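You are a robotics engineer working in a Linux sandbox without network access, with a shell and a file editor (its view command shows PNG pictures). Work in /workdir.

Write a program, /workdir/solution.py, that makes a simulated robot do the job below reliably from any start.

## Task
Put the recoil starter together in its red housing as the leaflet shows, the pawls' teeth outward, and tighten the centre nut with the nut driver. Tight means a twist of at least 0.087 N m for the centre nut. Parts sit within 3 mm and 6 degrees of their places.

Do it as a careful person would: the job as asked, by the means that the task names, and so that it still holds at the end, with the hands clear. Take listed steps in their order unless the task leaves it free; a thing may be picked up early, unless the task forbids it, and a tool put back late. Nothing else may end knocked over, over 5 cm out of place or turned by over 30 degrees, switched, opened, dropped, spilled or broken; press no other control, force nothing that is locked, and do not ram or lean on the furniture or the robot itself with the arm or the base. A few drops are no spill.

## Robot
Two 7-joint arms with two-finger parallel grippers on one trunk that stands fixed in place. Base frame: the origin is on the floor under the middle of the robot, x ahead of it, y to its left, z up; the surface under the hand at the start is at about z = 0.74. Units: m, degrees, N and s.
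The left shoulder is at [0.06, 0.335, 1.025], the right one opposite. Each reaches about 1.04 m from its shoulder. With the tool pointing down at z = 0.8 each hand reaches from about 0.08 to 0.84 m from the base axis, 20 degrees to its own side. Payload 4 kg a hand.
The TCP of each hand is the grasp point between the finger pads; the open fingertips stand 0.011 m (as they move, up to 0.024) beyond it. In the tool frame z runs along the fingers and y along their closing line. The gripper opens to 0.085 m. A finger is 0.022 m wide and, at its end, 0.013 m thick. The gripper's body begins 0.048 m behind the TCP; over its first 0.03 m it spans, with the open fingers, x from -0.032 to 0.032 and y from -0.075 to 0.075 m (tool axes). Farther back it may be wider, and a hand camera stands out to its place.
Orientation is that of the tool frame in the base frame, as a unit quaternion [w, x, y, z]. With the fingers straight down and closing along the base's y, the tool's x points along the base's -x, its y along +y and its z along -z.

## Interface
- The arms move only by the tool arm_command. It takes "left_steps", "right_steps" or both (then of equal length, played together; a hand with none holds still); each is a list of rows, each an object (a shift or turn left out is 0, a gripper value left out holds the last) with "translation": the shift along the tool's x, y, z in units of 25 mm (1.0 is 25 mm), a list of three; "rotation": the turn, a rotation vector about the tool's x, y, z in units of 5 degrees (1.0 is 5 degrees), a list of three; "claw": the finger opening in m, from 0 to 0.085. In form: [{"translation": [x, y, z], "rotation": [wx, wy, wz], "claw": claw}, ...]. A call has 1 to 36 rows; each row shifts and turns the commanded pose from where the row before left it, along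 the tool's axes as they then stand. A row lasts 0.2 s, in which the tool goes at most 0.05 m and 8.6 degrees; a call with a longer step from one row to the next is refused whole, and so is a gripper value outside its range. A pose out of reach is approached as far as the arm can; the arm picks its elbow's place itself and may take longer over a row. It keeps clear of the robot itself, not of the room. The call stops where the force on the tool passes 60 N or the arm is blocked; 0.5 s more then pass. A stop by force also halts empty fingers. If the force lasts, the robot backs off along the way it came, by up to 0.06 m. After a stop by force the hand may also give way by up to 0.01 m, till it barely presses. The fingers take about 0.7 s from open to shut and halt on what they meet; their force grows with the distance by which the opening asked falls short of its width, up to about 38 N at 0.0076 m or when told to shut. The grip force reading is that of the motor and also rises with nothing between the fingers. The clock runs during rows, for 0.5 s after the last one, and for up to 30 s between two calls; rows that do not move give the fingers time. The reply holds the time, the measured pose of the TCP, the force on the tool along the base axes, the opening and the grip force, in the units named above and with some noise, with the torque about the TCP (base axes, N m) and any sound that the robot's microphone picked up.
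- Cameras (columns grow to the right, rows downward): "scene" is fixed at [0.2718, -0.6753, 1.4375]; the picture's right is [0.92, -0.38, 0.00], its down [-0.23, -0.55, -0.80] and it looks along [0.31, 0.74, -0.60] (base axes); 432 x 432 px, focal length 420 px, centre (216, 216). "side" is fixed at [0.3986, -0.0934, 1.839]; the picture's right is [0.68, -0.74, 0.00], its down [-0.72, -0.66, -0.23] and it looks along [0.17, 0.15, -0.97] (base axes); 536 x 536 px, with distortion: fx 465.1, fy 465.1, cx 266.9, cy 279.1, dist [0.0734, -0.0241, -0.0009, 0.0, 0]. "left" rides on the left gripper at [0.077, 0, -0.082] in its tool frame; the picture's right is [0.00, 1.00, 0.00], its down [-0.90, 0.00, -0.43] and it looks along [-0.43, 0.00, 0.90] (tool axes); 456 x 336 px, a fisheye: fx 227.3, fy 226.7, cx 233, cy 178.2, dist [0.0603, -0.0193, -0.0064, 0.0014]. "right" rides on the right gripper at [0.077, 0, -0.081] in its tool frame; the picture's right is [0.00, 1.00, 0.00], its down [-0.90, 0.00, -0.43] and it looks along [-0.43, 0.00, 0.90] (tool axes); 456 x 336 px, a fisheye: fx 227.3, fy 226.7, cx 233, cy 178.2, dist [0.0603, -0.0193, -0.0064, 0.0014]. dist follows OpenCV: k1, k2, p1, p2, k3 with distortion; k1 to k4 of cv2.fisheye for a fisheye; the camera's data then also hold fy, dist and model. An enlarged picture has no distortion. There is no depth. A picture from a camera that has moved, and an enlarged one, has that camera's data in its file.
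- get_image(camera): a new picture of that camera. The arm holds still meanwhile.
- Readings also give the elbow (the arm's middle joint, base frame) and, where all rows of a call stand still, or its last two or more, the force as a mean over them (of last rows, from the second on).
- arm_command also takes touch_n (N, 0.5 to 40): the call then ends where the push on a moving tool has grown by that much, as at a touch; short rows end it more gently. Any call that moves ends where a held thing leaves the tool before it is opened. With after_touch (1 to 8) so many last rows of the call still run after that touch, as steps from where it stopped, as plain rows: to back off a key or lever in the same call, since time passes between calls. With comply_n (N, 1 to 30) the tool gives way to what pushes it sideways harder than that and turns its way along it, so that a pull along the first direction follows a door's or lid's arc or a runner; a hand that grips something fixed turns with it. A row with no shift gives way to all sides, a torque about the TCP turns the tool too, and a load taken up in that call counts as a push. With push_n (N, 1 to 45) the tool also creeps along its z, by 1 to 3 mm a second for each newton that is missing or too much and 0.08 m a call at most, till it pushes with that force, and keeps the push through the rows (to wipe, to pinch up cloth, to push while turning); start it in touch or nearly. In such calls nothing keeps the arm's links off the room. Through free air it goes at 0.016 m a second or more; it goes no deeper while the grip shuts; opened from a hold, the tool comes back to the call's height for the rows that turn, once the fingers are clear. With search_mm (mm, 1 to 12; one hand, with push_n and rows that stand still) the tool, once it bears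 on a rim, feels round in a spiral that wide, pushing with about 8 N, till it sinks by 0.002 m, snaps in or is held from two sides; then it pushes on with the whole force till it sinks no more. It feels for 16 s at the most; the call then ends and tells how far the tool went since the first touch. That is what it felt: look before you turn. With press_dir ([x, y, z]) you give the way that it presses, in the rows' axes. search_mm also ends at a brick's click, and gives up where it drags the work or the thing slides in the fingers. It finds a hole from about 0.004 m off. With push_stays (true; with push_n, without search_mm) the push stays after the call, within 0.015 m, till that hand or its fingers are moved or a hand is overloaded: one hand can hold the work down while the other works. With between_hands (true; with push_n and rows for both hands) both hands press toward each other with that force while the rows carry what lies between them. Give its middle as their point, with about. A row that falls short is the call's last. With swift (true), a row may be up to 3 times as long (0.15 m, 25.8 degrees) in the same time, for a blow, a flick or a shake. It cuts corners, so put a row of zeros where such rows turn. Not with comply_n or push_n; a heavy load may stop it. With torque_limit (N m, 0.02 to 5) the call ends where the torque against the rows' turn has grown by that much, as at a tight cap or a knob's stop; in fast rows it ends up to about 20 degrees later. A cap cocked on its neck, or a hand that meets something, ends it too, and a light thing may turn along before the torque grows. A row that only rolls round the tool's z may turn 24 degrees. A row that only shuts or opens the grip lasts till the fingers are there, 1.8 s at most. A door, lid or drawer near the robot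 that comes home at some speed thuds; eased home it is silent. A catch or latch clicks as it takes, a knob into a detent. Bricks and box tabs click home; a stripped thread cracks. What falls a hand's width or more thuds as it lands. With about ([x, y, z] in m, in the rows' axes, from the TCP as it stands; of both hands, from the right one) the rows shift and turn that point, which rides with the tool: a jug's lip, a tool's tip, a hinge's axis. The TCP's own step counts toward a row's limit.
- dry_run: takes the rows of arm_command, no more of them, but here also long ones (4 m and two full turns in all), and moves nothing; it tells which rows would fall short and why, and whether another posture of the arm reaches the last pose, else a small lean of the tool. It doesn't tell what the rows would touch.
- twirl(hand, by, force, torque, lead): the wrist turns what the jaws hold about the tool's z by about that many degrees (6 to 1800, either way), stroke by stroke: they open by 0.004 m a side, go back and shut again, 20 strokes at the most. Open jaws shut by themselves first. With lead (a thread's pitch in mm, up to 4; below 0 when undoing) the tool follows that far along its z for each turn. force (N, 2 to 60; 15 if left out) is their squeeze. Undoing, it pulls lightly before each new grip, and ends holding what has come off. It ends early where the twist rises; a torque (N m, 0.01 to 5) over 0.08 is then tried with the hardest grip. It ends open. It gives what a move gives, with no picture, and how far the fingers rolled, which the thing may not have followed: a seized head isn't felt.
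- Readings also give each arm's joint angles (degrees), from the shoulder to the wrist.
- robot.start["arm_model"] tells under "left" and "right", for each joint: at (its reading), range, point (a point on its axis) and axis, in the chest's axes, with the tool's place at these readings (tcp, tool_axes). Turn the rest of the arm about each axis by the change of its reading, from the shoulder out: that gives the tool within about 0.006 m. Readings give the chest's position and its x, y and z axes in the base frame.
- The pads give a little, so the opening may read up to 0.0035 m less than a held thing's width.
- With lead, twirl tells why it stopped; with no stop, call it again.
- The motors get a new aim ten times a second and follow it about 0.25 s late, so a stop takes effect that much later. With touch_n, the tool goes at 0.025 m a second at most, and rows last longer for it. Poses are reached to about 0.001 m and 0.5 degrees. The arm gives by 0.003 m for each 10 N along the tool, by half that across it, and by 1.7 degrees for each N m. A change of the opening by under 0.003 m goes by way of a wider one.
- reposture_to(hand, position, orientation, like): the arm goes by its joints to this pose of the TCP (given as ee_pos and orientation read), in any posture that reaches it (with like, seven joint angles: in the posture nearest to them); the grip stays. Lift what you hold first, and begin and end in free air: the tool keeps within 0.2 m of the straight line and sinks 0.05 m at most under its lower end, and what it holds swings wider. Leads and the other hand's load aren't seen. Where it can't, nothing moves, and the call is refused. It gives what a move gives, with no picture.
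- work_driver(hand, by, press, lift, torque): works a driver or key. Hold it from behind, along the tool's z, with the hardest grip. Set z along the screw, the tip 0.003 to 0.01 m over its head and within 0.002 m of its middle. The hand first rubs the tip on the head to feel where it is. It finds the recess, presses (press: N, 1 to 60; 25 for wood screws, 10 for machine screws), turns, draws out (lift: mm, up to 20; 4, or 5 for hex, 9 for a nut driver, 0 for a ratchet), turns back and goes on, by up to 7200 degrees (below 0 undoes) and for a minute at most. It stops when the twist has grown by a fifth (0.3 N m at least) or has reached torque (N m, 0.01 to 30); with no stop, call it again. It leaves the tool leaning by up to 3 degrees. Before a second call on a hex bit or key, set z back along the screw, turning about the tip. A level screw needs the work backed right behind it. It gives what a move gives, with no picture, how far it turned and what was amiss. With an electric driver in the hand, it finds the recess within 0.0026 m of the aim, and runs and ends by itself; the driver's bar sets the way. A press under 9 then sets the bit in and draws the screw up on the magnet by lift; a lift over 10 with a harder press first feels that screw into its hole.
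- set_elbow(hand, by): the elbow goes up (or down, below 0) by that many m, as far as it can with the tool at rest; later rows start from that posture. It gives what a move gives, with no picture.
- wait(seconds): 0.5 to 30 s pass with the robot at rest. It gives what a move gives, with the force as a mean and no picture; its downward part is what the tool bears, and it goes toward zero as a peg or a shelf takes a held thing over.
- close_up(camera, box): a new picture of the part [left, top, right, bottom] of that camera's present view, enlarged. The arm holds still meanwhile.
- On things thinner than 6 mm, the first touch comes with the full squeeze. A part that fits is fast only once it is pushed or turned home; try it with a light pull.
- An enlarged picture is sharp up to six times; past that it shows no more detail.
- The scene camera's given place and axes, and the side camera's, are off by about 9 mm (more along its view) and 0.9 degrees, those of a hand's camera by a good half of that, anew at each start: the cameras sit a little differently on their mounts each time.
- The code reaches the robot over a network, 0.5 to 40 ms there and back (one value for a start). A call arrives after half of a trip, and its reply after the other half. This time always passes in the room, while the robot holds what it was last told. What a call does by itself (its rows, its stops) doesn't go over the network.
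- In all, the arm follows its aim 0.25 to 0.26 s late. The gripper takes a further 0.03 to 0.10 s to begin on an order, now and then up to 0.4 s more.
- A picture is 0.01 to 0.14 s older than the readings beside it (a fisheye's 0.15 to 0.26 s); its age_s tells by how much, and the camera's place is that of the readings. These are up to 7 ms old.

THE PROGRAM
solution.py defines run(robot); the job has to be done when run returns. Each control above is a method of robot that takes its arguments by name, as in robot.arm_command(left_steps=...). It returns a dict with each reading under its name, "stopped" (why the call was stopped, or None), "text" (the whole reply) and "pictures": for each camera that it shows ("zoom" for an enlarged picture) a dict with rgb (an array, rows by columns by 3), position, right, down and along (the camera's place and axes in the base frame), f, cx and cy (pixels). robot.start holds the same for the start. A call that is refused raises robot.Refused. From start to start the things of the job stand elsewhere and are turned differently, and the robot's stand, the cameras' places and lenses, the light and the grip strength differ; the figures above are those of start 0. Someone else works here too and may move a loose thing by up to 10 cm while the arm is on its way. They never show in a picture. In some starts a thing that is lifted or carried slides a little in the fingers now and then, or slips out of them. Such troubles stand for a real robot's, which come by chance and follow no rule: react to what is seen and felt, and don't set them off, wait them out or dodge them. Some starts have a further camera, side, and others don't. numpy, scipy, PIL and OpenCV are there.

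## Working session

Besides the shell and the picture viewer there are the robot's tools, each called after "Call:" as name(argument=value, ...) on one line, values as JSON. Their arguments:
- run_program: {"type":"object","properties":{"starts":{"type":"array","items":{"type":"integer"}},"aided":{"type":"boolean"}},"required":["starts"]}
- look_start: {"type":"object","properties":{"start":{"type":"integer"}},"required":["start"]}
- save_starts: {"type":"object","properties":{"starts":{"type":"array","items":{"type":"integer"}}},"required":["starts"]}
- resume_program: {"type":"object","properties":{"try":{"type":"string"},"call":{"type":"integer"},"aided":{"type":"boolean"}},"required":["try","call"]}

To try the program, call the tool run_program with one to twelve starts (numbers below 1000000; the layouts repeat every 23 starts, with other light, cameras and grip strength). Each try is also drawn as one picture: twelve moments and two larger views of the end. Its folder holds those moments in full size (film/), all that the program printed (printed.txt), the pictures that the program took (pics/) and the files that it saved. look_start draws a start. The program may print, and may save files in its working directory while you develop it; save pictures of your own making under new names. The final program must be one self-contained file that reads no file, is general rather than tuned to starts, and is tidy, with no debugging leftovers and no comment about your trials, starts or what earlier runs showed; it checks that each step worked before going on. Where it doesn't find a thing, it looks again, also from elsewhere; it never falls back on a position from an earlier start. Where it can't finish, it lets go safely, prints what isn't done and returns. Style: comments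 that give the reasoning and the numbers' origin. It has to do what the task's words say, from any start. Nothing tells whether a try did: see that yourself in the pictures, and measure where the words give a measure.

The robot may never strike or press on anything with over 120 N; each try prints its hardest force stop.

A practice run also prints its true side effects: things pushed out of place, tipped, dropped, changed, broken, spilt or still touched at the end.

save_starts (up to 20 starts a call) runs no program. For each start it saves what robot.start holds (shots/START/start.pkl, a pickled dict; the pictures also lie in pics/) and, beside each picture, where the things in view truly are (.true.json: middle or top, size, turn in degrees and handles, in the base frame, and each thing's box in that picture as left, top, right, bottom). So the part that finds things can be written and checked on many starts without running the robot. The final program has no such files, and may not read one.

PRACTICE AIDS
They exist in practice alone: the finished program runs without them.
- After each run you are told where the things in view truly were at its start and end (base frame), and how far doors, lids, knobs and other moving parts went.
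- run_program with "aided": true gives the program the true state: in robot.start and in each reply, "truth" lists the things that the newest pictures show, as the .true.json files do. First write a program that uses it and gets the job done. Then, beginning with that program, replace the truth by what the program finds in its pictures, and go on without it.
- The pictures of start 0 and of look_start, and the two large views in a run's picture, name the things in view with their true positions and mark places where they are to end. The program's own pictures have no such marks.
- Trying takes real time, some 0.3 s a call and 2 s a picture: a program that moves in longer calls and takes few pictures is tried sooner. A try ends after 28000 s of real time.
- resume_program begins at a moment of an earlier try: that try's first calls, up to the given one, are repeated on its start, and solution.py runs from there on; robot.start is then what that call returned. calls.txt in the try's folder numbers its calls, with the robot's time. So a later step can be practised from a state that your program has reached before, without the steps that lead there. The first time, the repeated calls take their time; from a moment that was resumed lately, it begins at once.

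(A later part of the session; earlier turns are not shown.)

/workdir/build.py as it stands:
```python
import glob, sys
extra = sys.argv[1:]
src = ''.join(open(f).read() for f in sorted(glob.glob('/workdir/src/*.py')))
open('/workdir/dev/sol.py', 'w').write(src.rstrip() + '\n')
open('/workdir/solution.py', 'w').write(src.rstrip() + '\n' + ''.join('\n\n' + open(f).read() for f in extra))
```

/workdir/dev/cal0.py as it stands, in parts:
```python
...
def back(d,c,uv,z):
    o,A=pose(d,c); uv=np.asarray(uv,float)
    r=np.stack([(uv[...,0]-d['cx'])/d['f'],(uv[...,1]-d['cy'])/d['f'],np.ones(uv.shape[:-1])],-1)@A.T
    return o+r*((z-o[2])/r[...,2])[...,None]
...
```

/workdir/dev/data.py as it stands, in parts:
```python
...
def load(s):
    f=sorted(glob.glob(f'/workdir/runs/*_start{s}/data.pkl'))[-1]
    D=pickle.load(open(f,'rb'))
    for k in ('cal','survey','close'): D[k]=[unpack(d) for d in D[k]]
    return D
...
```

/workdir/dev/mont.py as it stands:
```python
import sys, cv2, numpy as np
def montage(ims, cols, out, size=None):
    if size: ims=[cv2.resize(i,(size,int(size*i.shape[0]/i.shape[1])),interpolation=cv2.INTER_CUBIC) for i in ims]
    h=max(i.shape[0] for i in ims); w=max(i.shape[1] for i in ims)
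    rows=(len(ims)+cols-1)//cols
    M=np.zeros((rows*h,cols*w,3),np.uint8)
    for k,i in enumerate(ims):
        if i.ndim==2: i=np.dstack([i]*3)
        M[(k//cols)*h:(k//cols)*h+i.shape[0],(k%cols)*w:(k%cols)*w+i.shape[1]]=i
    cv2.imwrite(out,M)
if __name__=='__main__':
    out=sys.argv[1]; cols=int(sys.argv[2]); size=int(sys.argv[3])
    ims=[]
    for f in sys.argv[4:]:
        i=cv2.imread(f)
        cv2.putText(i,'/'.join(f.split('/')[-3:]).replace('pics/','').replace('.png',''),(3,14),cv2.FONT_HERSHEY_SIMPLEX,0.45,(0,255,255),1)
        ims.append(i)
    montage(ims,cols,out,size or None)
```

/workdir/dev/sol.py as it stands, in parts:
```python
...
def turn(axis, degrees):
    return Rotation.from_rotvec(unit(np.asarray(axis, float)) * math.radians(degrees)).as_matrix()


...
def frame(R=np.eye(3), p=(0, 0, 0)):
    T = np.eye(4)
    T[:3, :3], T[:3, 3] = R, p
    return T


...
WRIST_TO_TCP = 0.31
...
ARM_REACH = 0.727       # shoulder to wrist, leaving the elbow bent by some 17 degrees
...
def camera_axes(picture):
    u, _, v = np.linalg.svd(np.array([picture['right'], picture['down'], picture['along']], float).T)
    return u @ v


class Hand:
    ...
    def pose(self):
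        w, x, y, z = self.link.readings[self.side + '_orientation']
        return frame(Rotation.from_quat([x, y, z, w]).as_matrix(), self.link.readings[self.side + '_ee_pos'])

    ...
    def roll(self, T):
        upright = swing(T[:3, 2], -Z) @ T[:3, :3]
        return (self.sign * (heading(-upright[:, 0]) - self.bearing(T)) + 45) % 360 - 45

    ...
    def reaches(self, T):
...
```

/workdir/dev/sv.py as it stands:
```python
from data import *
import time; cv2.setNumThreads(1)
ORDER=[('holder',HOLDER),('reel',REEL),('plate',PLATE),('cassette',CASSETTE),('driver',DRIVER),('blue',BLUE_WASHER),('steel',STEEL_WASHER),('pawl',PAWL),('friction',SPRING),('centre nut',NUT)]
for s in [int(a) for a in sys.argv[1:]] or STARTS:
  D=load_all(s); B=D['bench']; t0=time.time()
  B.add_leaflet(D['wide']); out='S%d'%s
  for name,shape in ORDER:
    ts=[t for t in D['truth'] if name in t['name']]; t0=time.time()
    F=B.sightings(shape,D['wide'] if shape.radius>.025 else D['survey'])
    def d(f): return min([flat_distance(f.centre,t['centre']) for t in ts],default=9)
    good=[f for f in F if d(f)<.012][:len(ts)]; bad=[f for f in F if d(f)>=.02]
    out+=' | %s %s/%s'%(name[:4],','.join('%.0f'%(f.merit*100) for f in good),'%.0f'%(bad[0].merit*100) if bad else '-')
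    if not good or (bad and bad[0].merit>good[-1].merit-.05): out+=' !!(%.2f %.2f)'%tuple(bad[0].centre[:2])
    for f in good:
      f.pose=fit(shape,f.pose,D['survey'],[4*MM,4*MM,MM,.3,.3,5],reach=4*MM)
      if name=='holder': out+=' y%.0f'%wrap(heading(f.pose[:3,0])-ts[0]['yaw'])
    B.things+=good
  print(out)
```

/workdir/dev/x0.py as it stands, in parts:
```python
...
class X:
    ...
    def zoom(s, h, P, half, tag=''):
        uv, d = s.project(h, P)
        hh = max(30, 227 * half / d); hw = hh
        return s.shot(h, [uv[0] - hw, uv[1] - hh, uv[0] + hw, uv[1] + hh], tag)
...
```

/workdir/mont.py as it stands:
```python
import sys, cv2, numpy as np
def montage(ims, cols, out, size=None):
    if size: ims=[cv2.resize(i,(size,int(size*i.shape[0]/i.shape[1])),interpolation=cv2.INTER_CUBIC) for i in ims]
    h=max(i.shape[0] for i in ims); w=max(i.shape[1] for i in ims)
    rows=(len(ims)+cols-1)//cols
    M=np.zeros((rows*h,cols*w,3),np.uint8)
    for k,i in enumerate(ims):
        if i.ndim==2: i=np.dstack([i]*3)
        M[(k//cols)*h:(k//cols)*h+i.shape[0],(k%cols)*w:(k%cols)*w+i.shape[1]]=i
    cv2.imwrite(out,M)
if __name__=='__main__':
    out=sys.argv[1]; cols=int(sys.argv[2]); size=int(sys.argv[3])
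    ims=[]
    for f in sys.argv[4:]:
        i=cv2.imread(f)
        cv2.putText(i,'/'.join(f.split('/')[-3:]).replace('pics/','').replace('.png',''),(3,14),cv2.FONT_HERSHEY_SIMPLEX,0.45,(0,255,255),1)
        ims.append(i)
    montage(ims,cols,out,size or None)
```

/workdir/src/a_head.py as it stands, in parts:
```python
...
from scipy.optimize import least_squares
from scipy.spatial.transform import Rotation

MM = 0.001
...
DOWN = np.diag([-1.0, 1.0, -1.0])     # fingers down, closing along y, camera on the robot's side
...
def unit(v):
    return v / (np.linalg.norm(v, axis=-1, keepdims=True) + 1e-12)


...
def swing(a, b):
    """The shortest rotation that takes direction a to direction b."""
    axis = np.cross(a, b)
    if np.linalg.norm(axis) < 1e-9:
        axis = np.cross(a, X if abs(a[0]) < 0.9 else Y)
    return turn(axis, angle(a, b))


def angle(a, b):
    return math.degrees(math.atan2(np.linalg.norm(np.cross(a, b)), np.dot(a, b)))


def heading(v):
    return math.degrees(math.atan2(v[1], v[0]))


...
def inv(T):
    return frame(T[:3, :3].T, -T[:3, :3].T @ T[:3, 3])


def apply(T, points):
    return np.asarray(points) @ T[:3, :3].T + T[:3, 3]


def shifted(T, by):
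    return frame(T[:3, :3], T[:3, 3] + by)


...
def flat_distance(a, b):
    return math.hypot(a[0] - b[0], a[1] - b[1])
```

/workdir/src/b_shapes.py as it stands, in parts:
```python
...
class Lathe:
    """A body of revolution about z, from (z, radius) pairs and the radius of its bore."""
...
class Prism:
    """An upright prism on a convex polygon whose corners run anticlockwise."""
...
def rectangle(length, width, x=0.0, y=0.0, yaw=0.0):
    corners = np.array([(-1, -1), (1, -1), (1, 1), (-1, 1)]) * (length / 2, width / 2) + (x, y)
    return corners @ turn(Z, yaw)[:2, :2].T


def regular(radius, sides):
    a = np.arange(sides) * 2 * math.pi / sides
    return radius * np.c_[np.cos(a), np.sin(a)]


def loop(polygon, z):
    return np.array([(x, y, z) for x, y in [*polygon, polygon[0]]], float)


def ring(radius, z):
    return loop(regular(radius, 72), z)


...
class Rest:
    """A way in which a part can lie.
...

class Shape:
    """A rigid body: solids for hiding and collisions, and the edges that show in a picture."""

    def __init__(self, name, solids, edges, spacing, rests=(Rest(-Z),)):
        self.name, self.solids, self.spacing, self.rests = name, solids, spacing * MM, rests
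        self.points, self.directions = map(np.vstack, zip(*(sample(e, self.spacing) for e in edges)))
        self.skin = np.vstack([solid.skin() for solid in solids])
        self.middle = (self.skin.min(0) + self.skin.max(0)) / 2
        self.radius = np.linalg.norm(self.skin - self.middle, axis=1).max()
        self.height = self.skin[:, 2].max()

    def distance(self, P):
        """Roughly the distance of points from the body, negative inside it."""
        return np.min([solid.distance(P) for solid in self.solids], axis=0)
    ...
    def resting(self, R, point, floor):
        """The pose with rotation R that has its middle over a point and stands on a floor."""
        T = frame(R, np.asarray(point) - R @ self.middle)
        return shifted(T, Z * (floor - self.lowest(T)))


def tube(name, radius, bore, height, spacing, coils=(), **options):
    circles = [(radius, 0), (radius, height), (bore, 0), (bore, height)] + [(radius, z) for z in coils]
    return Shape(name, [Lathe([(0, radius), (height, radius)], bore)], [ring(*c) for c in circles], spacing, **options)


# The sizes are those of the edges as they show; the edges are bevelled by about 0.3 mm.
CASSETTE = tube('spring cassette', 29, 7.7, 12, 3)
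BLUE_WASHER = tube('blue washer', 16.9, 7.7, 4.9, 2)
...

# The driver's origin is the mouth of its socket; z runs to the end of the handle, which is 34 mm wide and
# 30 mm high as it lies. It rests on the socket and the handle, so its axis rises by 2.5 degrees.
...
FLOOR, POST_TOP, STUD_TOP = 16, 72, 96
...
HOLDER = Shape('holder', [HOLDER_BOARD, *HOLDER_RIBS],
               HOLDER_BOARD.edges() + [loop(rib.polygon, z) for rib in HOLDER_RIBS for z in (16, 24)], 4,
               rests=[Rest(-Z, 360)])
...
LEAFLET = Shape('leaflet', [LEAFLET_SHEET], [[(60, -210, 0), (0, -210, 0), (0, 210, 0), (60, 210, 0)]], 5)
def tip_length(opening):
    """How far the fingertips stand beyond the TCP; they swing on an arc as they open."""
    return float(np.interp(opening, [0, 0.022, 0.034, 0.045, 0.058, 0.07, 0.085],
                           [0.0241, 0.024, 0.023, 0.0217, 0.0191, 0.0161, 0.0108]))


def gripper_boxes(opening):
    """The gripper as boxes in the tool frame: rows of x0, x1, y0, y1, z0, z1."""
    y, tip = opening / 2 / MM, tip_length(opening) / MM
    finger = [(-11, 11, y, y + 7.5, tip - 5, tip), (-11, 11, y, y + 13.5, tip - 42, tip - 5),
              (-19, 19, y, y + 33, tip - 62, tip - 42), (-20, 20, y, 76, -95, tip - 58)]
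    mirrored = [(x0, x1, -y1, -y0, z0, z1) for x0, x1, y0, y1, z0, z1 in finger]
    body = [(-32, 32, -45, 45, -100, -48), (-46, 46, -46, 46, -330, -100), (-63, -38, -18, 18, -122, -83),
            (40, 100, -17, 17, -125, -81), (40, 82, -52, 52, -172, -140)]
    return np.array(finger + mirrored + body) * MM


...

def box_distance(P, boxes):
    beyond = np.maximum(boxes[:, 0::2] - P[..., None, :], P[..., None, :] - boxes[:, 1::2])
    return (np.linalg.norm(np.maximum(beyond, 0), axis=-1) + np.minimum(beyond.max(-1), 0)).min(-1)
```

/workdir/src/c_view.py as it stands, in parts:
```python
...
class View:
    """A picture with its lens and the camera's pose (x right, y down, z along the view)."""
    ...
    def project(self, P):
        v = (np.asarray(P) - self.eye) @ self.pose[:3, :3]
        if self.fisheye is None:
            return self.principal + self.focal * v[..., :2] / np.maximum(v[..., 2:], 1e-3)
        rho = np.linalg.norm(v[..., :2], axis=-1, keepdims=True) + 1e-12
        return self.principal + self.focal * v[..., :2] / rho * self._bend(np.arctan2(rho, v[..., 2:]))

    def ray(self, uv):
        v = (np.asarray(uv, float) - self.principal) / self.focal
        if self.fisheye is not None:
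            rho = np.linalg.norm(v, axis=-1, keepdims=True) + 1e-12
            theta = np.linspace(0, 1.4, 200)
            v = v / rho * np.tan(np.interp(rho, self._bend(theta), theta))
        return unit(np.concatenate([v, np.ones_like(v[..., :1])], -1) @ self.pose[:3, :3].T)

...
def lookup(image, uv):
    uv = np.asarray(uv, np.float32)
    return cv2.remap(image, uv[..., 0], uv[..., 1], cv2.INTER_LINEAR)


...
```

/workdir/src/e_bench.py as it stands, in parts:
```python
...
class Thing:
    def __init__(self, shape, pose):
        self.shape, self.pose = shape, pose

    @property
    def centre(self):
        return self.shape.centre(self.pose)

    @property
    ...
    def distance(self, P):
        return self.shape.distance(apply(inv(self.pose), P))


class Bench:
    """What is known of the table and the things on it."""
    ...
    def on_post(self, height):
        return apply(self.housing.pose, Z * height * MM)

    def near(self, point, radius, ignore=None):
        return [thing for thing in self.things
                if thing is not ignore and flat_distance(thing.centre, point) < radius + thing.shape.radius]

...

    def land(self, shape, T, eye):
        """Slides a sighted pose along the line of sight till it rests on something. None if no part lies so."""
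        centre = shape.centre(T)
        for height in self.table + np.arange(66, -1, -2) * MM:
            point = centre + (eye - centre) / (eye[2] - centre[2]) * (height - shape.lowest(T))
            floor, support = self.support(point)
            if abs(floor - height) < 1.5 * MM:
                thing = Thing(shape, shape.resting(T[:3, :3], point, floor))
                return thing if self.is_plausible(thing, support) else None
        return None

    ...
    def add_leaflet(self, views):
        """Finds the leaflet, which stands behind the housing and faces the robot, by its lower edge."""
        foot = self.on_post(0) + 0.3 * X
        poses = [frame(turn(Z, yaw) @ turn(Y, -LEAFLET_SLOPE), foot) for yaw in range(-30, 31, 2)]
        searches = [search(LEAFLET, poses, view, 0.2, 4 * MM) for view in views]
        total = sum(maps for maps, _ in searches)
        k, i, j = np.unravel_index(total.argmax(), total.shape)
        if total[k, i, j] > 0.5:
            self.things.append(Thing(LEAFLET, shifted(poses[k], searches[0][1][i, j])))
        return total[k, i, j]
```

```bash
cd /workdir && ls runs/008_start0 runs/008_start0/film | head -40; head -12 runs/008_start0/calls.txt | cut -c1-200; python3 - <<'EOF'
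import pickle
D=pickle.load(open('runs/008_start0/data.pkl','rb'))
for t in D['truth']: print({k:v for k,v in t.items() if k!='box'})
EOF
ls runs/00[2-6]_start0/pics | head -80 | tr '\n' ' '
```

```text
runs/008_start0:
calls.txt
data.pkl
film
film.png
pics
printed.txt
solution.py

runs/008_start0/film:
00_0s.png
01_16s.png
02_24s.png
03_40s.png
04_53s.png
05_60s.png
06_72s.png
07_78s.png
08_90s.png
09_102s.png
10_110s.png
11_116s.png
1 2.4 s arm_command
2 4.9 s arm_command
3 5.0 s get_image
4 7.0 s arm_command
5 7.0 s close_up
6 11.3 s arm_command
7 11.3 s close_up
8 15.6 s arm_command
9 15.6 s close_up
10 19.3 s arm_command
11 19.3 s close_up
12 23.8 s arm_command
{'name': 'spring cassette', 'centre': [0.786, 0.215, 0.746], 'size': [0.058, 0.058, 0.012], 'yaw': -82.0, 'tilt': 0, 'foot_top_z': [0.74, 0.752]}
{'name': 'blue thrust washer', 'centre': [0.606, -0.195, 0.766], 'size': [0.034, 0.032, 0.005], 'yaw': -96.0, 'tilt': 0, 'foot_top_z': [0.764, 0.769]}
{'name': 'rope reel', 'centre': [0.55, 0.326, 0.755], 'size': [0.14, 0.14, 0.03], 'yaw': 129.0, 'tilt': 0, 'foot_top_z': [0.74, 0.77]}
{'name': 'orange pawl', 'centre': [0.548, -0.09, 0.747], 'size': [0.02, 0.024, 0.015], 'yaw': -138.0, 'tilt': 0, 'foot_top_z': [0.74, 0.755]}
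{'name': 'orange pawl', 'centre': [0.467, -0.045, 0.759], 'size': [0.02, 0.024, 0.015], 'yaw': 25.0, 'tilt': 0, 'foot_top_z': [0.752, 0.767]}
{'name': 'friction spring', 'centre': [0.722, -0.149, 0.746], 'size': [0.021, 0.021, 0.012], 'yaw': -138.0, 'tilt': 0, 'foot_top_z': [0.74, 0.752]}
{'name': 'guide plate', 'centre': [0.745, -0.275, 0.746], 'size': [0.068, 0.068, 0.012], 'yaw': -115.0, 'tilt': 0, 'foot_top_z': [0.74, 0.752]}
{'name': 'steel washer', 'centre': [0.599, -0.255, 0.765], 'size': [0.022, 0.021, 0.002], 'yaw': -96.0, 'tilt': 0, 'foot_top_z': [0.764, 0.766]}
{'name': 'centre nut', 'centre': [0.77, -0.126, 0.742], 'size': [0.01, 0.012, 0.005], 'yaw': -126.0, 'tilt': 0, 'foot_top_z': [0.74, 0.745]}
{'name': 'nut driver', 'centre': [0.726, 0.018, 0.755], 'size': [0.229, 0.034, 0.03], 'yaw': -102.0, 'tilt': 0, 'foot_top_z': [0.74, 0.77], 'handles': [[0.74, 0.085, 0.755]]}
{'name': 'starter parts holder', 'centre': [0.55, -0.25, 0.752], 'size': [0.2, 0.18, 0.024], 'yaw': -96.0, 'tilt': 0, 'foot_top_z': [0.74, 0.764]}
{'name': 'leaflet', 'centre': [0.959, -0.007, 0.873], 'size': [0.42, 0.193, 0.265], 'yaw': -95.0, 'tilt': 0, 'foot_top_z': [0.74, 1.005]}
runs/002_start0/pics: 000_left.json 000_left.png 000_right.json 000_right.png 000_scene.json 000_scene.png 000_side.json 000_side.png 001_zoom.json 001_zoom.png 002_zoom.json 002_zoom.png 003_zoom.json 003_zoom.png 004_zoom.json 004_zoom.png 005_zoom.json 005_zoom.png 006_zoom.json 006_zoom.png 007_zoom.json 007_zoom.png 008_zoom.json 008_zoom.png 009_zoom.json 009_zoom.png  runs/003_start0/pics: 000_left.json 000_left.png 000_right.json 000_right.png 000_scene.json 000_scene.png 000_side.json 000_side.png 006_right.json 006_right.png 007_zoom.json 007_zoom.png 009_right.json 009_right.png 010_zoom.json 010_zoom.png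 013_right.json 013_right.png 014_zoom.json 014_zoom.png 016_right.json 016_right.png 017_zoom.json 017_zoom.png 019_right.json 019_right.png 020_zoom.json 020_zoom.png 023_right.json 023_right.png 024_zoom.json 024_zoom.png  runs/004_start0/pics: 000_left.json 000_left.png 000_right.json 000_right.png 000_scene.json 000_scene.png 000_side.json 000_side.png 035_zoom.json 035_zoom.png 036_zoom.json 036_zoom.png 039_zoom.json 039_zoom.png 040_zoom.json 040_zoom.png 042_zoom.json 
```

```bash
cd /workdir && python3 - <<'EOF'
import cv2, numpy as np
ims=[cv2.resize(cv2.imread(f'runs/002_start0/pics/00{i}_zoom.png'),(300,300)) for i in range(1,10)]
cv2.imwrite('v/a.png',np.vstack([np.hstack(ims[i:i+3]) for i in (0,3,6)]))
EOF
```

```text
(no output)
```

View /workdir/v/a.png

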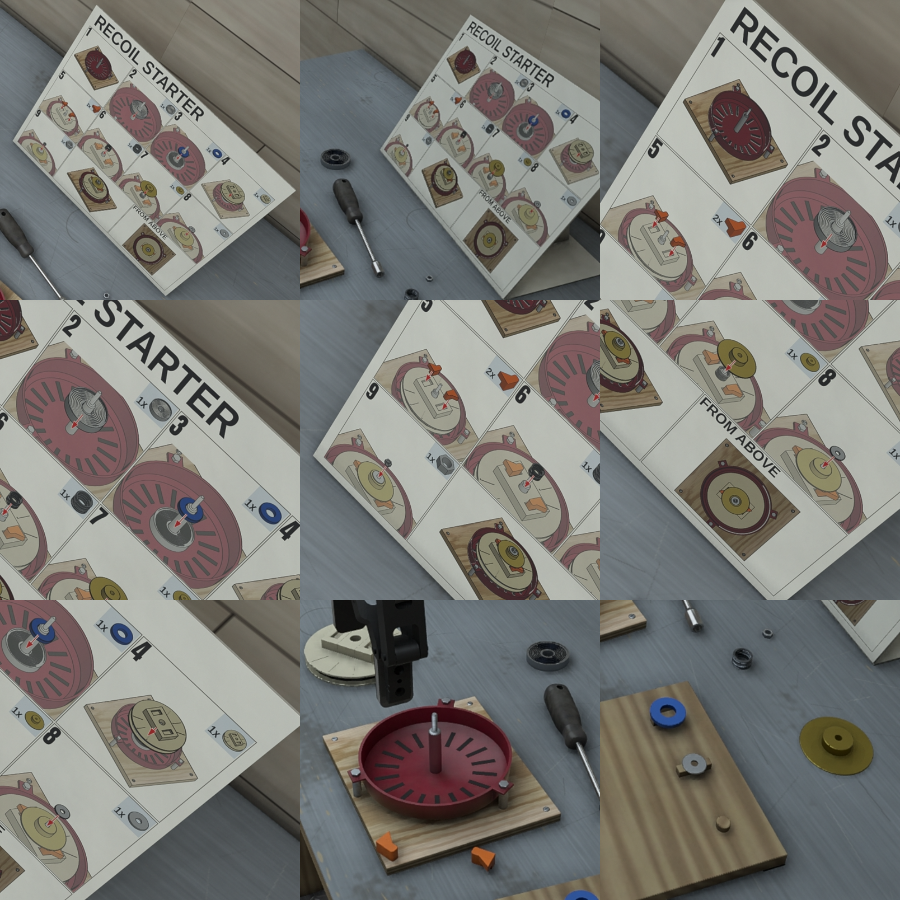

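```bash
cd /workdir && python3 - <<'EOF'
import cv2, numpy as np, glob
fs=sorted(glob.glob('runs/003_start0/pics/*zoom.png'))+sorted(glob.glob('runs/004_start0/pics/*zoom.png'))
print(len(fs))
ims=[cv2.putText(cv2.resize(cv2.imread(f),(128,128)),f[5:8]+f[-13:-9],(2,12),0,0.4,(0,255,255)) for f in fs[:32]]
ims+=[ims[0]*0]*(-len(ims)%8)
cv2.imwrite('v/a.png',np.vstack([np.hstack(ims[i:i+8]) for i in range(0,len(ims),8)]))
EOF
```

```text
51
```

View /workdir/v/a.png

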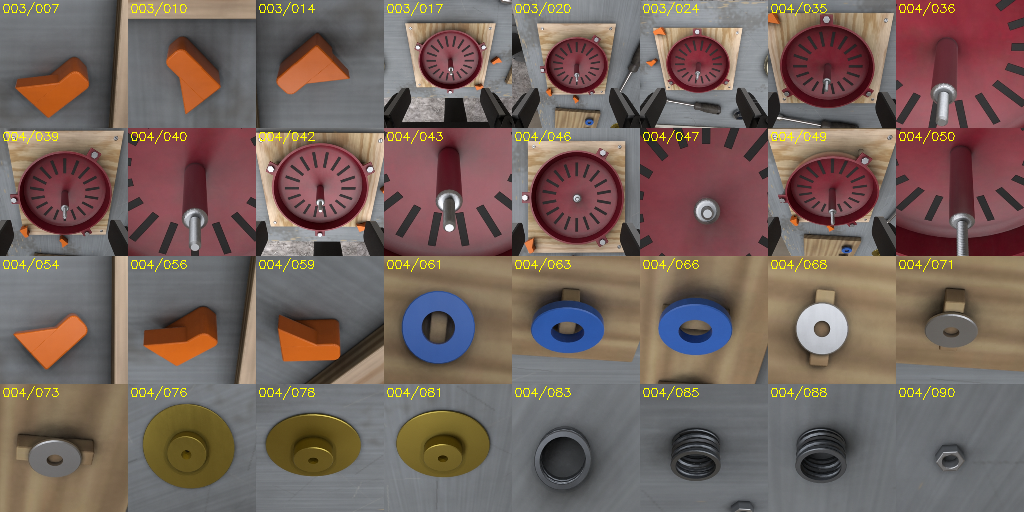

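```bash
cd /workdir/dev && python3 - <<'EOF'
from data import *
import json
out=[]
for i,(u0,v0) in ((6,(-0.02,0.0)),(5,(0.09,0.05))):
    f=f'/workdir/runs/002_start0/pics/00{i}_zoom'
    j=json.load(open(f+'.json')); j['rgb']=cv2.imread(f+'.png')[...,::-1].copy()
    v=View(j,frame(camera_axes(j),j['position']))
    T=frame(turn(Z,-5)@turn(Y,-60),[0.865,0,0.74])
    # where the picture's centre falls on the sheet
    r=v.ray([v.rgb.shape[1]/2,v.rgb.shape[0]/2]); n=T[:3,2]; c=v.eye+r*np.dot(T[:3,3]-v.eye,n)/np.dot(r,n)
    g=np.linspace(-.12,.12,560); A,B=np.meshgrid(-g,-g)
    P=c+A[...,None]*T[:3,1]+B[...,None]*T[:3,0]
    out.append(lookup(v.rgb,v.project(P))[...,::-1])
cv2.imwrite('../v/a.png',np.hstack(out))
EOF
```

```text
(no output)
```

View /workdir/v/a.png

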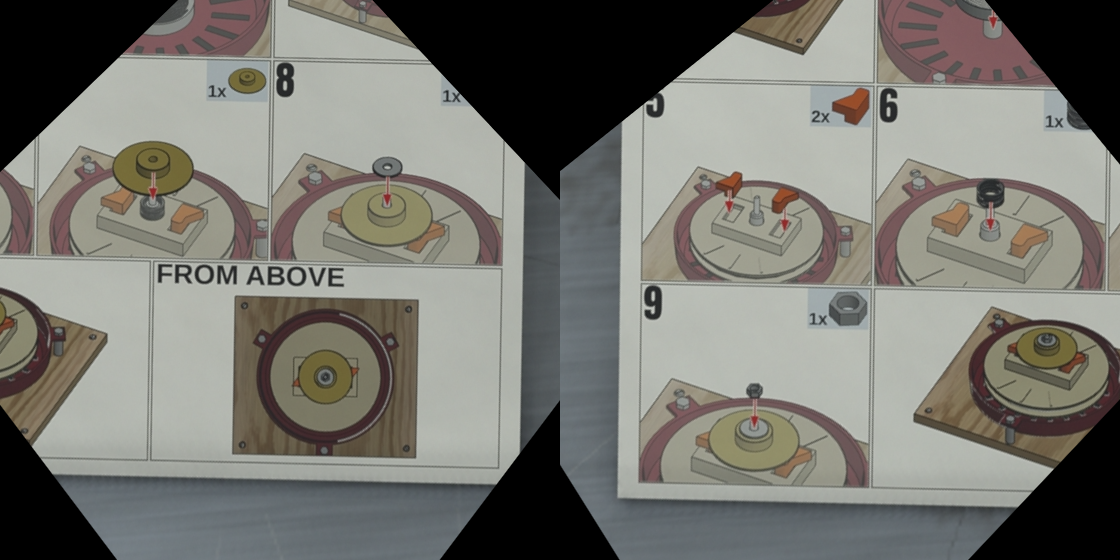

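```bash
cd /workdir
python3 - <<'EOF'
s=open('src/b_shapes.py').read()
s=s.replace('''class Shape:
    """A rigid body: solids for hiding and collisions, and the edges that show in a picture."""

    def __init__(self, name, solids, edges, spacing, rests=(Rest(-Z),)):
        self.name, self.solids, self.spacing, self.rests = name, solids, spacing * MM, rests
''','''class Pinch:
    """A direction in which the fingers can close on a part, and the part's width that way.

    patch lies midway between the two faces that the pads meet, and ledge is the height of any wider portion
    under the pads. A rough pinch will do to move a part, but not to fit it."""

    def __init__(self, axis, width, xs, ys, zs, ledge=0, rough=False):
        self.axis, self.width, self.ledge, self.rough = axis, width * MM, ledge * MM, rough
        self.patch = np.array(list(itertools.product(xs, ys, zs)), float) * MM


def diameters(width, bottom, top, angles=range(0, 180, 10), **options):
    return [Pinch(turn(Z, a) @ X, width, [0], [0], np.linspace(bottom, top, 8), **options) for a in angles]


class Shape:
    """A rigid body: solids for hiding and collisions, and the edges that show in a picture."""

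    def __init__(self, name, solids, edges, spacing, rests=(Rest(-Z),), pinches=()):
        self.name, self.solids, self.spacing, self.rests, self.pinches = name, solids, spacing * MM, rests, pinches
''')
a=s.index("CASSETTE = tube"); b=s.index("# The driver's origin")
s=s[:a]+'''CASSETTE = tube('spring cassette', 29, 7.7, 12, 3, pinches=diameters(58, 6, 12))
BLUE_WASHER = tube('blue washer', 16.9, 7.7, 4.9, 2, pinches=diameters(33.8, 1.5, 4.9))
STEEL_WASHER = tube('steel washer', 10.7, 3.35, 1.9, 1.5, pinches=diameters(21.4, 0, 1.9))
SPRING = tube('friction spring', 10.1, 8, 12, 1.5, coils=[6], rests=[Rest(-Z), Rest(Y, 180, onto=-Z, short=25)],
              pinches=[*diameters(20.2, 2, 10), Pinch(Z, 12, [-8, 0, 8], [-4, 0, 4], [6], rough=True)])
PLATE = Shape('guide plate', [Lathe([(0, 33.7), (2.3, 33.7)], 3.5), Lathe([(2.3, 13.7), (12, 13.7)], 3.5)],
              [ring(33.7, 0), ring(33.7, 2.3), ring(13.7, 2.3), ring(13.7, 12), ring(3.5, 12)], 3,
              pinches=diameters(27.4, 5.5, 12, ledge=2.3))

NUT_BODY = Prism(regular(5.6, 6), 0, 4.7)       # M6: 10 mm across the flats, corners on x
NUT = Shape('centre nut', [NUT_BODY], NUT_BODY.edges() + [ring(3.45, 0), ring(3.45, 4.7)], 0.9,
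            rests=[Rest(-Z, 60), Rest(Y, 180, onto=-Z, short=30)],
            pinches=[*diameters(9.8, 0, 4.7, (30, 90, 150)), *diameters(11.2, 0, 4.7, [0], rough=True),
                     Pinch(Z, 4.7, [-3, 3], [-3, 0, 3], [2.35], rough=True)])

POCKET_X, POCKET_DEPTH = 27, 6.8                # the pockets lie on the reel's x axis
REEL_BLOCK = Prism(rectangle(79.8, 47.6), 16, 29.8)
REEL = Shape('rope reel', [Lathe([(0, 69.8), (16, 69.8)], 7.7), REEL_BLOCK],
             [ring(69.8, 0), ring(69.8, 16), ring(7.7, 29.8), *REEL_BLOCK.edges(),
              *(loop(rectangle(11.6, 25.5, x), 29.8) for x in (POCKET_X, -POCKET_X))], 3, rests=[Rest(-Z, 180)],
             pinches=[Pinch(Y, 47.6, [-8, 0, 8], [0], [20, 24, 28], ledge=16)])

# The pawl is a bar along y, rounded at -y. Its tooth points along x and is flush with the bar's top.
# It stays upright only if it is set down squarely, but topples safely onto its broad back.
PAWL_BAR = Prism([(4.8, 11.9), (-4.8, 11.9), (-4.8, -9.4), (-4.1, -11.2), (-2.3, -11.9), (2.3, -11.9), (4.1, -11.2),
                  (4.8, -9.4)], 0, 14.9)
PAWL_TOOTH = Prism([(4, 11.9), (4, -2.7), (4.8, -2.7), (14.7, 11.9)], 6.8, 14.9)
PAWL = Shape('pawl', [PAWL_BAR, PAWL_TOOTH],
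             [loop(PAWL_BAR.polygon, 0), loop([*PAWL_BAR.polygon[1:], *PAWL_TOOTH.polygon[2:]], 14.9),
              [(4.8, 11.9, 0), (4.8, 11.9, 6.8), (14.7, 11.9, 6.8), (4.8, -2.7, 6.8)],
              [(14.7, 11.9, 6.8), (14.7, 11.9, 14.9)], [(-4.8, 11.9, 0), (-4.8, 11.9, 14.9)]], 1.5,
             rests=[Rest(-Z, 360), Rest(-X, 360, onto=-Z, short=6), Rest(Z, 360, onto=-X, short=25),
                    Rest(Y, 360, onto=-X, short=30), Rest(-Y, 360, onto=-X, short=30),
                    Rest((0.91, -0.41, 0), 360, onto=Y, short=28), Rest((0.57, 0, -0.82), 360, onto=-Z, short=0)],
             pinches=[Pinch(Y, 23.8, [-2, 0, 2], [0], range(1, 15)),
                      Pinch(Z, 14.9, [-4, 0, 4], range(-10, 11, 2), [7.45], rough=True),
                      Pinch(X, 9.6, [0], [-9, -7.5, -6], range(2, 15, 2), rough=True)])

'''+s[b:]
s=s.replace('''def gripper_boxes(opening):
    """The gripper as boxes in the tool frame: rows of x0, x1, y0, y1, z0, z1."""
    y, tip = opening / 2 / MM, tip_length(opening) / MM
    finger = [(-11, 11, y, y + 7.5, tip - 5, tip), (-11, 11, y, y + 13.5, tip - 42, tip - 5),
              (-19, 19, y, y + 33, tip - 62, tip - 42), (-20, 20, y, 76, -95, tip - 58)]
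    mirrored = [(x0, x1, -y1, -y0, z0, z1) for x0, x1, y0, y1, z0, z1 in finger]
    body = [(-32, 32, -45, 45, -100, -48),''','''def gripper_boxes(width, play=0.0):
    """The gripper as boxes in the tool frame (rows of x0, x1, y0, y1, z0, z1), the eight of the fingers first.

    They take in the room that each finger needs to open by play."""
    y, out, tip = width / 2 / MM, (width / 2 + play) / MM, tip_length(width) / MM
    finger = [(-11, 11, y, out + 7.5, tip - 5, tip), (-11, 11, y, out + 13.5, tip - 42, tip - 5),
              (-19, 19, y, out + 33, tip - 62, tip - 42), (-20, 20, y, 76, -95, tip - 58)]
    mirrored = [(x0, x1, -y1, -y0, z0, z1) for x0, x1, y0, y1, z0, z1 in finger]
    body = [(-32, 32, -45, 45, -100, -46.5),''')
s=s.replace('''def box_distance(P, boxes):''','''def box_corners(boxes):
    return boxes[:, list(itertools.product((0, 1), (2, 3), (4, 5)))].reshape(-1, 3)


def box_distance(P, boxes):''')
open('src/b_shapes.py','w').write(s)

s=open('src/e_bench.py').read()
s=s.replace("BES=0.4\n","").replace("BES *","0.4 *")
s=s.replace('''        self.shape, self.pose = shape, pose

    @property
    def centre''','''        self.shape, self.pose = shape, pose
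        self.measured = False       # seen from close by, and not disturbed since
        self.seated = False

    @property
    def centre''')
s=s.replace('''    def land(self''','''    def is_clear(self, tool, boxes, gap, ignore=None):
        """Whether the gripper's boxes stay above everything, with a gap to every side."""
        corners = apply(tool, box_corners(boxes))
        lows = corners[:, 2].reshape(-1, 8).min(1)
        shifts = gap * np.array([X, -X, Y, -Y])[:, None]
        for thing in self.near(tool[:3, 3], 0.2, ignore):
            skin = thing.skin()
            exposed = boxes[lows < skin[:, 2].max()]
            if len(exposed):
                skin = skin[(skin[:, 2] > lows.min()) & (np.abs(apply(inv(tool), skin)[:, :2]) < 0.12).all(1)]
                skin = skin[box_distance(apply(inv(tool), skin), exposed) < gap]
                if (thing.distance(corners + shifts).min() < 0
                        or (box_distance(apply(inv(tool), skin + shifts), exposed) < 0).any()):
                    return False
        return lows.min() > self.table

    def free_spots(self, thing):
        """Flat places on the table or the holder with room for a thing and for fingers all round it."""
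        post = self.on_post(0)
        grid = post + np.array(list(itertools.product(np.arange(-0.11, 0.2, 0.01), np.arange(-0.45, 0.5, 0.01), [0])))
        edges = np.vstack([other.skin() for other in self.things if other is not thing])
        room = cKDTree(edges[:, :2]).query(grid[:, :2])[0]
        for spot in grid[(room > thing.shape.radius + 25 * MM) & (grid[:, 0] > post[0] - 0.13 + thing.shape.radius)]:
            floor, support = self.support(spot, thing)
            if support is None or support.shape is HOLDER:
                yield np.array([*spot[:2], floor])

    def settle(self, thing):
        """Stands a measured thing exactly on what bears it; the pictures give its height only to 1 mm."""
        floor, _ = self.support(thing.centre, thing)
        down = thing.pose[:3, :3] @ thing.rest.down
        if angle(down, -Z) < 6 and abs(thing.bottom - floor) < 2.5 * MM:
            thing.pose = thing.shape.resting(swing(down, -Z) @ thing.pose[:3, :3], thing.centre, floor)

    def land(self''')
s=s.replace('''        if total[k, i, j] > 0.5:
            self.things.append(Thing(LEAFLET, shifted(poses[k], searches[0][1][i, j])))
        return total[k, i, j]
''','''        if total[k, i, j] > 1:      # it shows in three or four views, with about 0.7 in each
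            self.things.append(Thing(LEAFLET, shifted(poses[k], searches[0][1][i, j])))
''')
open('src/e_bench.py','w').write(s)
s=open('src/a_head.py').read()
s=s.replace("from scipy.spatial.transform","from scipy.spatial import cKDTree\nfrom scipy.spatial.transform")
open('src/a_head.py','w').write(s)
EOF
cat > src/f_plan.py <<'EOF'
# ---------------------------------------------------------------------------------------------- planning

TRAVEL_HEIGHT = (STUD_TOP + 15) * MM    # above the table, for the lowest point of a hand and its load
RELEASE_PLAY = 2.5 * MM                 # how far each finger opens to let go


class Grip:
    """A way for a hand to take a thing, and to let it go elsewhere."""

    def __init__(self, hand, thing, width, tool, hold, drop, play):
        self.hand, self.thing, self.width = hand, thing, width
        self.tool = tool        # the tool's pose as it takes the thing
        self.hold = hold        # the thing's pose in the tool frame
        self.drop = drop        # how far the thing falls when it is let go, because the hand can go no lower
        self.play = play        # between the thing and each open finger
        self.goal = None        # where the thing is to end


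def can_work(bench, hand, tool):
    """Whether a hand reaches a pose and the travelling height above it."""
    above = shifted(tool, Z * (bench.table + TRAVEL_HEIGHT + 35 * MM - tool[2, 3]))
    return hand.reaches(tool) and hand.reaches(above)


def placings(bench, thing, pinch, down, sunk, tilts, leans):
    """Where the pads can sit on a thing: (cost, tool, hold, drop), with the cost roughly in millimetres.

    The thing is to be set down with its own direction down pointing down, sunk into a pocket by so much.
    The tool tilts about its closing line and leans across it."""
    axis = thing.pose[:3, :3] @ pinch.axis
    if abs(axis[2]) > 0.3:
        return
    closing, own_middle = unit(axis * (1, 1, 0)), pinch.patch.mean(0)
    middle = apply(thing.pose, own_middle)
    beside = max(bench.support(middle + k * closing * (pinch.width / 2 + 4 * MM), thing)[0] for k in (1, -1))
    floor = thing.bottom + pinch.ledge if pinch.ledge else min(beside, thing.bottom)
    gap = min(0.8 * MM, 0.12 * thing.shape.height)      # under the fingertips; thin parts leave less to spare
    pads = box_corners(gripper_boxes(pinch.width, 4 * MM)[[0, 1, 4, 5]])
    tip = tip_length(pinch.width)
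    # The patch's middle lies u along the pads' width and v behind their ends.
    u, v = np.meshgrid(np.arange(-8, 9, 2) * MM, np.arange(-2, 12, 0.2) * MM, indexing='ij')
    spots = np.dstack([u, 0 * u, tip - v])
    for sign, tilt in itertools.product((1, -1), tilts):
        square = turn(Z, heading(sign * closing) - 90) @ DOWN @ turn(Y, tilt)
        held = square.T @ swing(axis, closing) @ thing.pose[:3, :3]       # the pads square the thing up
        up = -held @ down
        if angle(up, -Z) > 56:
            continue
        patch = (pinch.patch - own_middle) @ held.T
        depth = np.minimum(11 * MM - np.abs(u[..., None] + patch[:, 0]), v[..., None] - patch[:, 2])
        bite = np.clip(depth / (2 * MM), 0, 1).mean(2)
        underside = ((thing.shape.skin - own_middle) @ held.T @ up).min() + spots @ up
        drop = np.maximum(0, underside + max(sunk, pinch.ledge) + gap - (pads @ up).min())
        cost = (10 * (1 - bite) + (1.2 * drop + 0.25 * np.abs(u) + 0.05 * v) / MM
                + 0.05 * abs(tilt) + 0.002 * (tilt ** 2 + angle(up, -Z) ** 2))
        for lean in leans:
            R = turn(np.cross(closing, Z), lean) @ square
            allowed = (middle[2] + (pads @ R[2]).min() - spots @ R[2] > floor + gap) & (bite > 0.2) & (drop < 4 * MM)
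            costs = np.where(allowed, cost + 0.4 * abs(lean), np.inf)
            for i, j in enumerate(costs.argmin(1)):
                if allowed[i, j]:
                    yield (costs[i, j], frame(R, middle - R @ spots[i, j]),
                           frame(held, spots[i, j] - held @ own_middle), drop[i, j])


def grips(bench, hands, thing, pinches, *manner):
    """The ways in which a hand can take a thing without touching anything else, the best first."""
    options = []
    for pinch in pinches:
        for cost, tool, hold, drop in placings(bench, thing, pinch, *manner):
            for rank, hand in enumerate(hands):
                if np.linalg.norm(tool[:3, 3] - WRIST_TO_TCP * tool[:3, 2] - hand.shoulder) < ARM_REACH:
                    handicap = cost + rank + 0.005 * abs(hand.roll(tool) - 60)
                    options += [(handicap + extra, Grip(hand, thing, pinch.width, tool, hold, drop, play))
                                for extra, play in ((0, 4 * MM), (3, 2 * MM))]
    for _, grip in sorted(options, key=lambda option: option[0])[:4000]:
        if (can_work(bench, grip.hand, grip.tool)
                and box_distance(apply(grip.hold, thing.shape.skin), gripper_boxes(grip.width + 2 * MM)).min() > 0
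                and bench.is_clear(grip.tool, gripper_boxes(grip.width, grip.play), 0.75 * grip.play, thing)):
            yield grip


def choose_goal(bench, grip, goals, lifts=(0.0,)):
    """Gives a grip the goal that needs the least lift and then the least roll. Tells whether there is one."""
    hand, boxes = grip.hand, gripper_boxes(grip.width, RELEASE_PLAY)
    tools = [tool for tool in (goal @ inv(grip.hold) for goal in goals) if can_work(bench, hand, tool)]
    tools.sort(key=lambda tool: abs(hand.roll(tool) - hand.roll(grip.tool)))
    for lift, tool in itertools.product(lifts, tools):
        if bench.is_clear(shifted(tool, Z * (grip.drop + lift)), boxes, 1.5 * MM, grip.thing):
            grip.goal, grip.drop = tool @ grip.hold, grip.drop + lift
            return True
    return False


def plan_fitting(bench, hands, thing, goals):
    """A grip that brings an upright part to one of its seats, or None."""
    shape = thing.shape
    tilts = [0] if shape in (NUT, PAWL) else [0, 8, -8, 16, -16, 24, -24]
    # The stud meets the palm before the two lowest parts are home, so they slide the last bit down the post.
    lifts = np.arange(14 if shape in (CASSETTE, BLUE_WASHER) else 1) * MM
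    pinches = [pinch for pinch in shape.pinches if not pinch.rough]
    options = grips(bench, hands, thing, pinches, -Z, POCKET_DEPTH * MM * (shape is PAWL), tilts, [0])
    return next((grip for grip in itertools.islice(options, 300) if choose_goal(bench, grip, goals, lifts)), None)


def plan_move(bench, hands, thing, flip):
    """A grip that sets a thing down on a free spot, as it lies or turned onto its next side; or None."""
    shape, rest = thing.shape, thing.rest
    down, pinches = rest.down, shape.pinches
    if flip:
        axis = unit(np.cross(rest.down, rest.onto))
        down = turn(axis, angle(rest.down, rest.onto) - rest.short) @ rest.down
        pinches = [pinch for pinch in pinches if abs(pinch.axis @ axis) > 0.99]

    def strain(hand, point):        # with the fingers straight down, a hand reaches 0.70 from its shoulder
        return max(0.0, flat_distance(hand.shoulder, point) - 0.66)

    fitter = min(hands, key=lambda hand: strain(hand, bench.on_post(0)) + strain(hand, thing.centre))
    spots = list(bench.free_spots(thing))
    tilts = range(-56, 57, 7 if flip else 14)
    for grip in itertools.islice(grips(bench, hands, thing, pinches, down, 0, tilts, [0, 6, -6, 12, -12]), 60):
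        spots.sort(key=lambda spot: flat_distance(spot, thing.centre) + 9 * (strain(fitter, spot) + strain(grip.hand, spot)))
        for spot in spots[:40:8]:
            goals = [shape.resting(turn(Z, yaw) @ swing(down, -Z), spot, spot[2]) for yaw in range(0, 360, 20)]
            if choose_goal(bench, grip, goals):
                return grip
    return None


EOF
python3 build.py; cat dev/loc.py
```

```text
from data import *
import time
RESTS={PAWL:[(d,range(0,360,10)) for d in (-Z,Z,-X,Y,-Y,unit(np.array([.91,-.41,0])),unit(np.array([.62,0,-.78])))],
 NUT:[(-Z,range(0,60,12)),(Y,range(0,180,12))], SPRING:[(-Z,[0]),(Y,range(0,180,10))], REEL:[(-Z,range(0,180,3))]}
def locate(shape,V,guess,floor,reach=0.02):
    C=[(k,shape.resting(turn(Z,yaw)@swing(d,-Z),guess,floor)) for k,(d,yaws) in enumerate(RESTS.get(shape,[(-Z,[0])])) for yaw in yaws]
    poses=[T for _,T in C]
    sc=np.zeros(len(C)); px=[]
    for v in V:
        maps,shifts=search(shape,poses,v,reach,0.7*MM)
        maps=maps.reshape(len(C),-1); sc+=maps.max(1)/len(V)
        px.append(v.project(np.array([shape.centre(T) for T in poses])+shifts.reshape(-1,3)[maps.argmax(1)]))
    out=[]
    for i in np.argsort(-sc)[:4]:
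        T=poses[i]; T=shifted(T,triangulate(V,[p[i] for p in px])-shape.centre(T))
        T=fit(shape,T,V,[3*MM]*3+[4,4,10],1.5*MM)
        out.append((agreement(shape,T,V),sc[i],C[i][0],T))
    out.sort(key=lambda c:-c[0])
    return out,[(C[i][0],sc[i]) for i in np.argsort(-sc)]
NAMES={'pawl':PAWL,'nut':NUT,'friction':SPRING,'reel':REEL,'cassette':CASSETTE,'blue':BLUE_WASHER,'steel':STEEL_WASHER,'plate':PLATE}
if __name__=='__main__':
  for name in sys.argv[1:]:
    shape=NAMES[name]; ims=[];res=[]
    for s,t,V,D in pairs('centre nut' if name=='nut' else name):
        floor=min((.74,.752,.756,.764),key=lambda f:abs(f-t['foot_top_z'][0]))
        t0=time.time(); out,C=locate(shape,V,np.array(t['centre'])+[.004,-.005,0],floor)
        a,s0,k,T=out[0]; d=RESTS.get(shape,[(-Z,)])[k][0]
        print(name,s,V[0].d['side'][0],t['tilt'],t['yaw'],'->',k,round(heading(T[:3,0])),'tilt',round(angle(T[:3,:3]@d,-Z),1),(shape.centre(T)-t['centre'])[:2]*1000,'z',round((shape.lowest(T)-floor)*1000,1),'agr %.2f %.2f'%(a,s0),'other',['%d %.2f'%c for c in C if c[0]!=k][:1],round(time.time()-t0,1))
        r=int(shape.radius*V[0].scale(T[:3,3])*1.3); r=min(r,228)
        ims.append(cv2.resize(draw(V[0],shape,T)[228-r:228+r,228-r:228+r],(260,260)));res.append((s,t,k,T))
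    montage(ims,6,f'../v/{name}.png'); pickle.dump(res,open(name+'.pkl','wb'))
```

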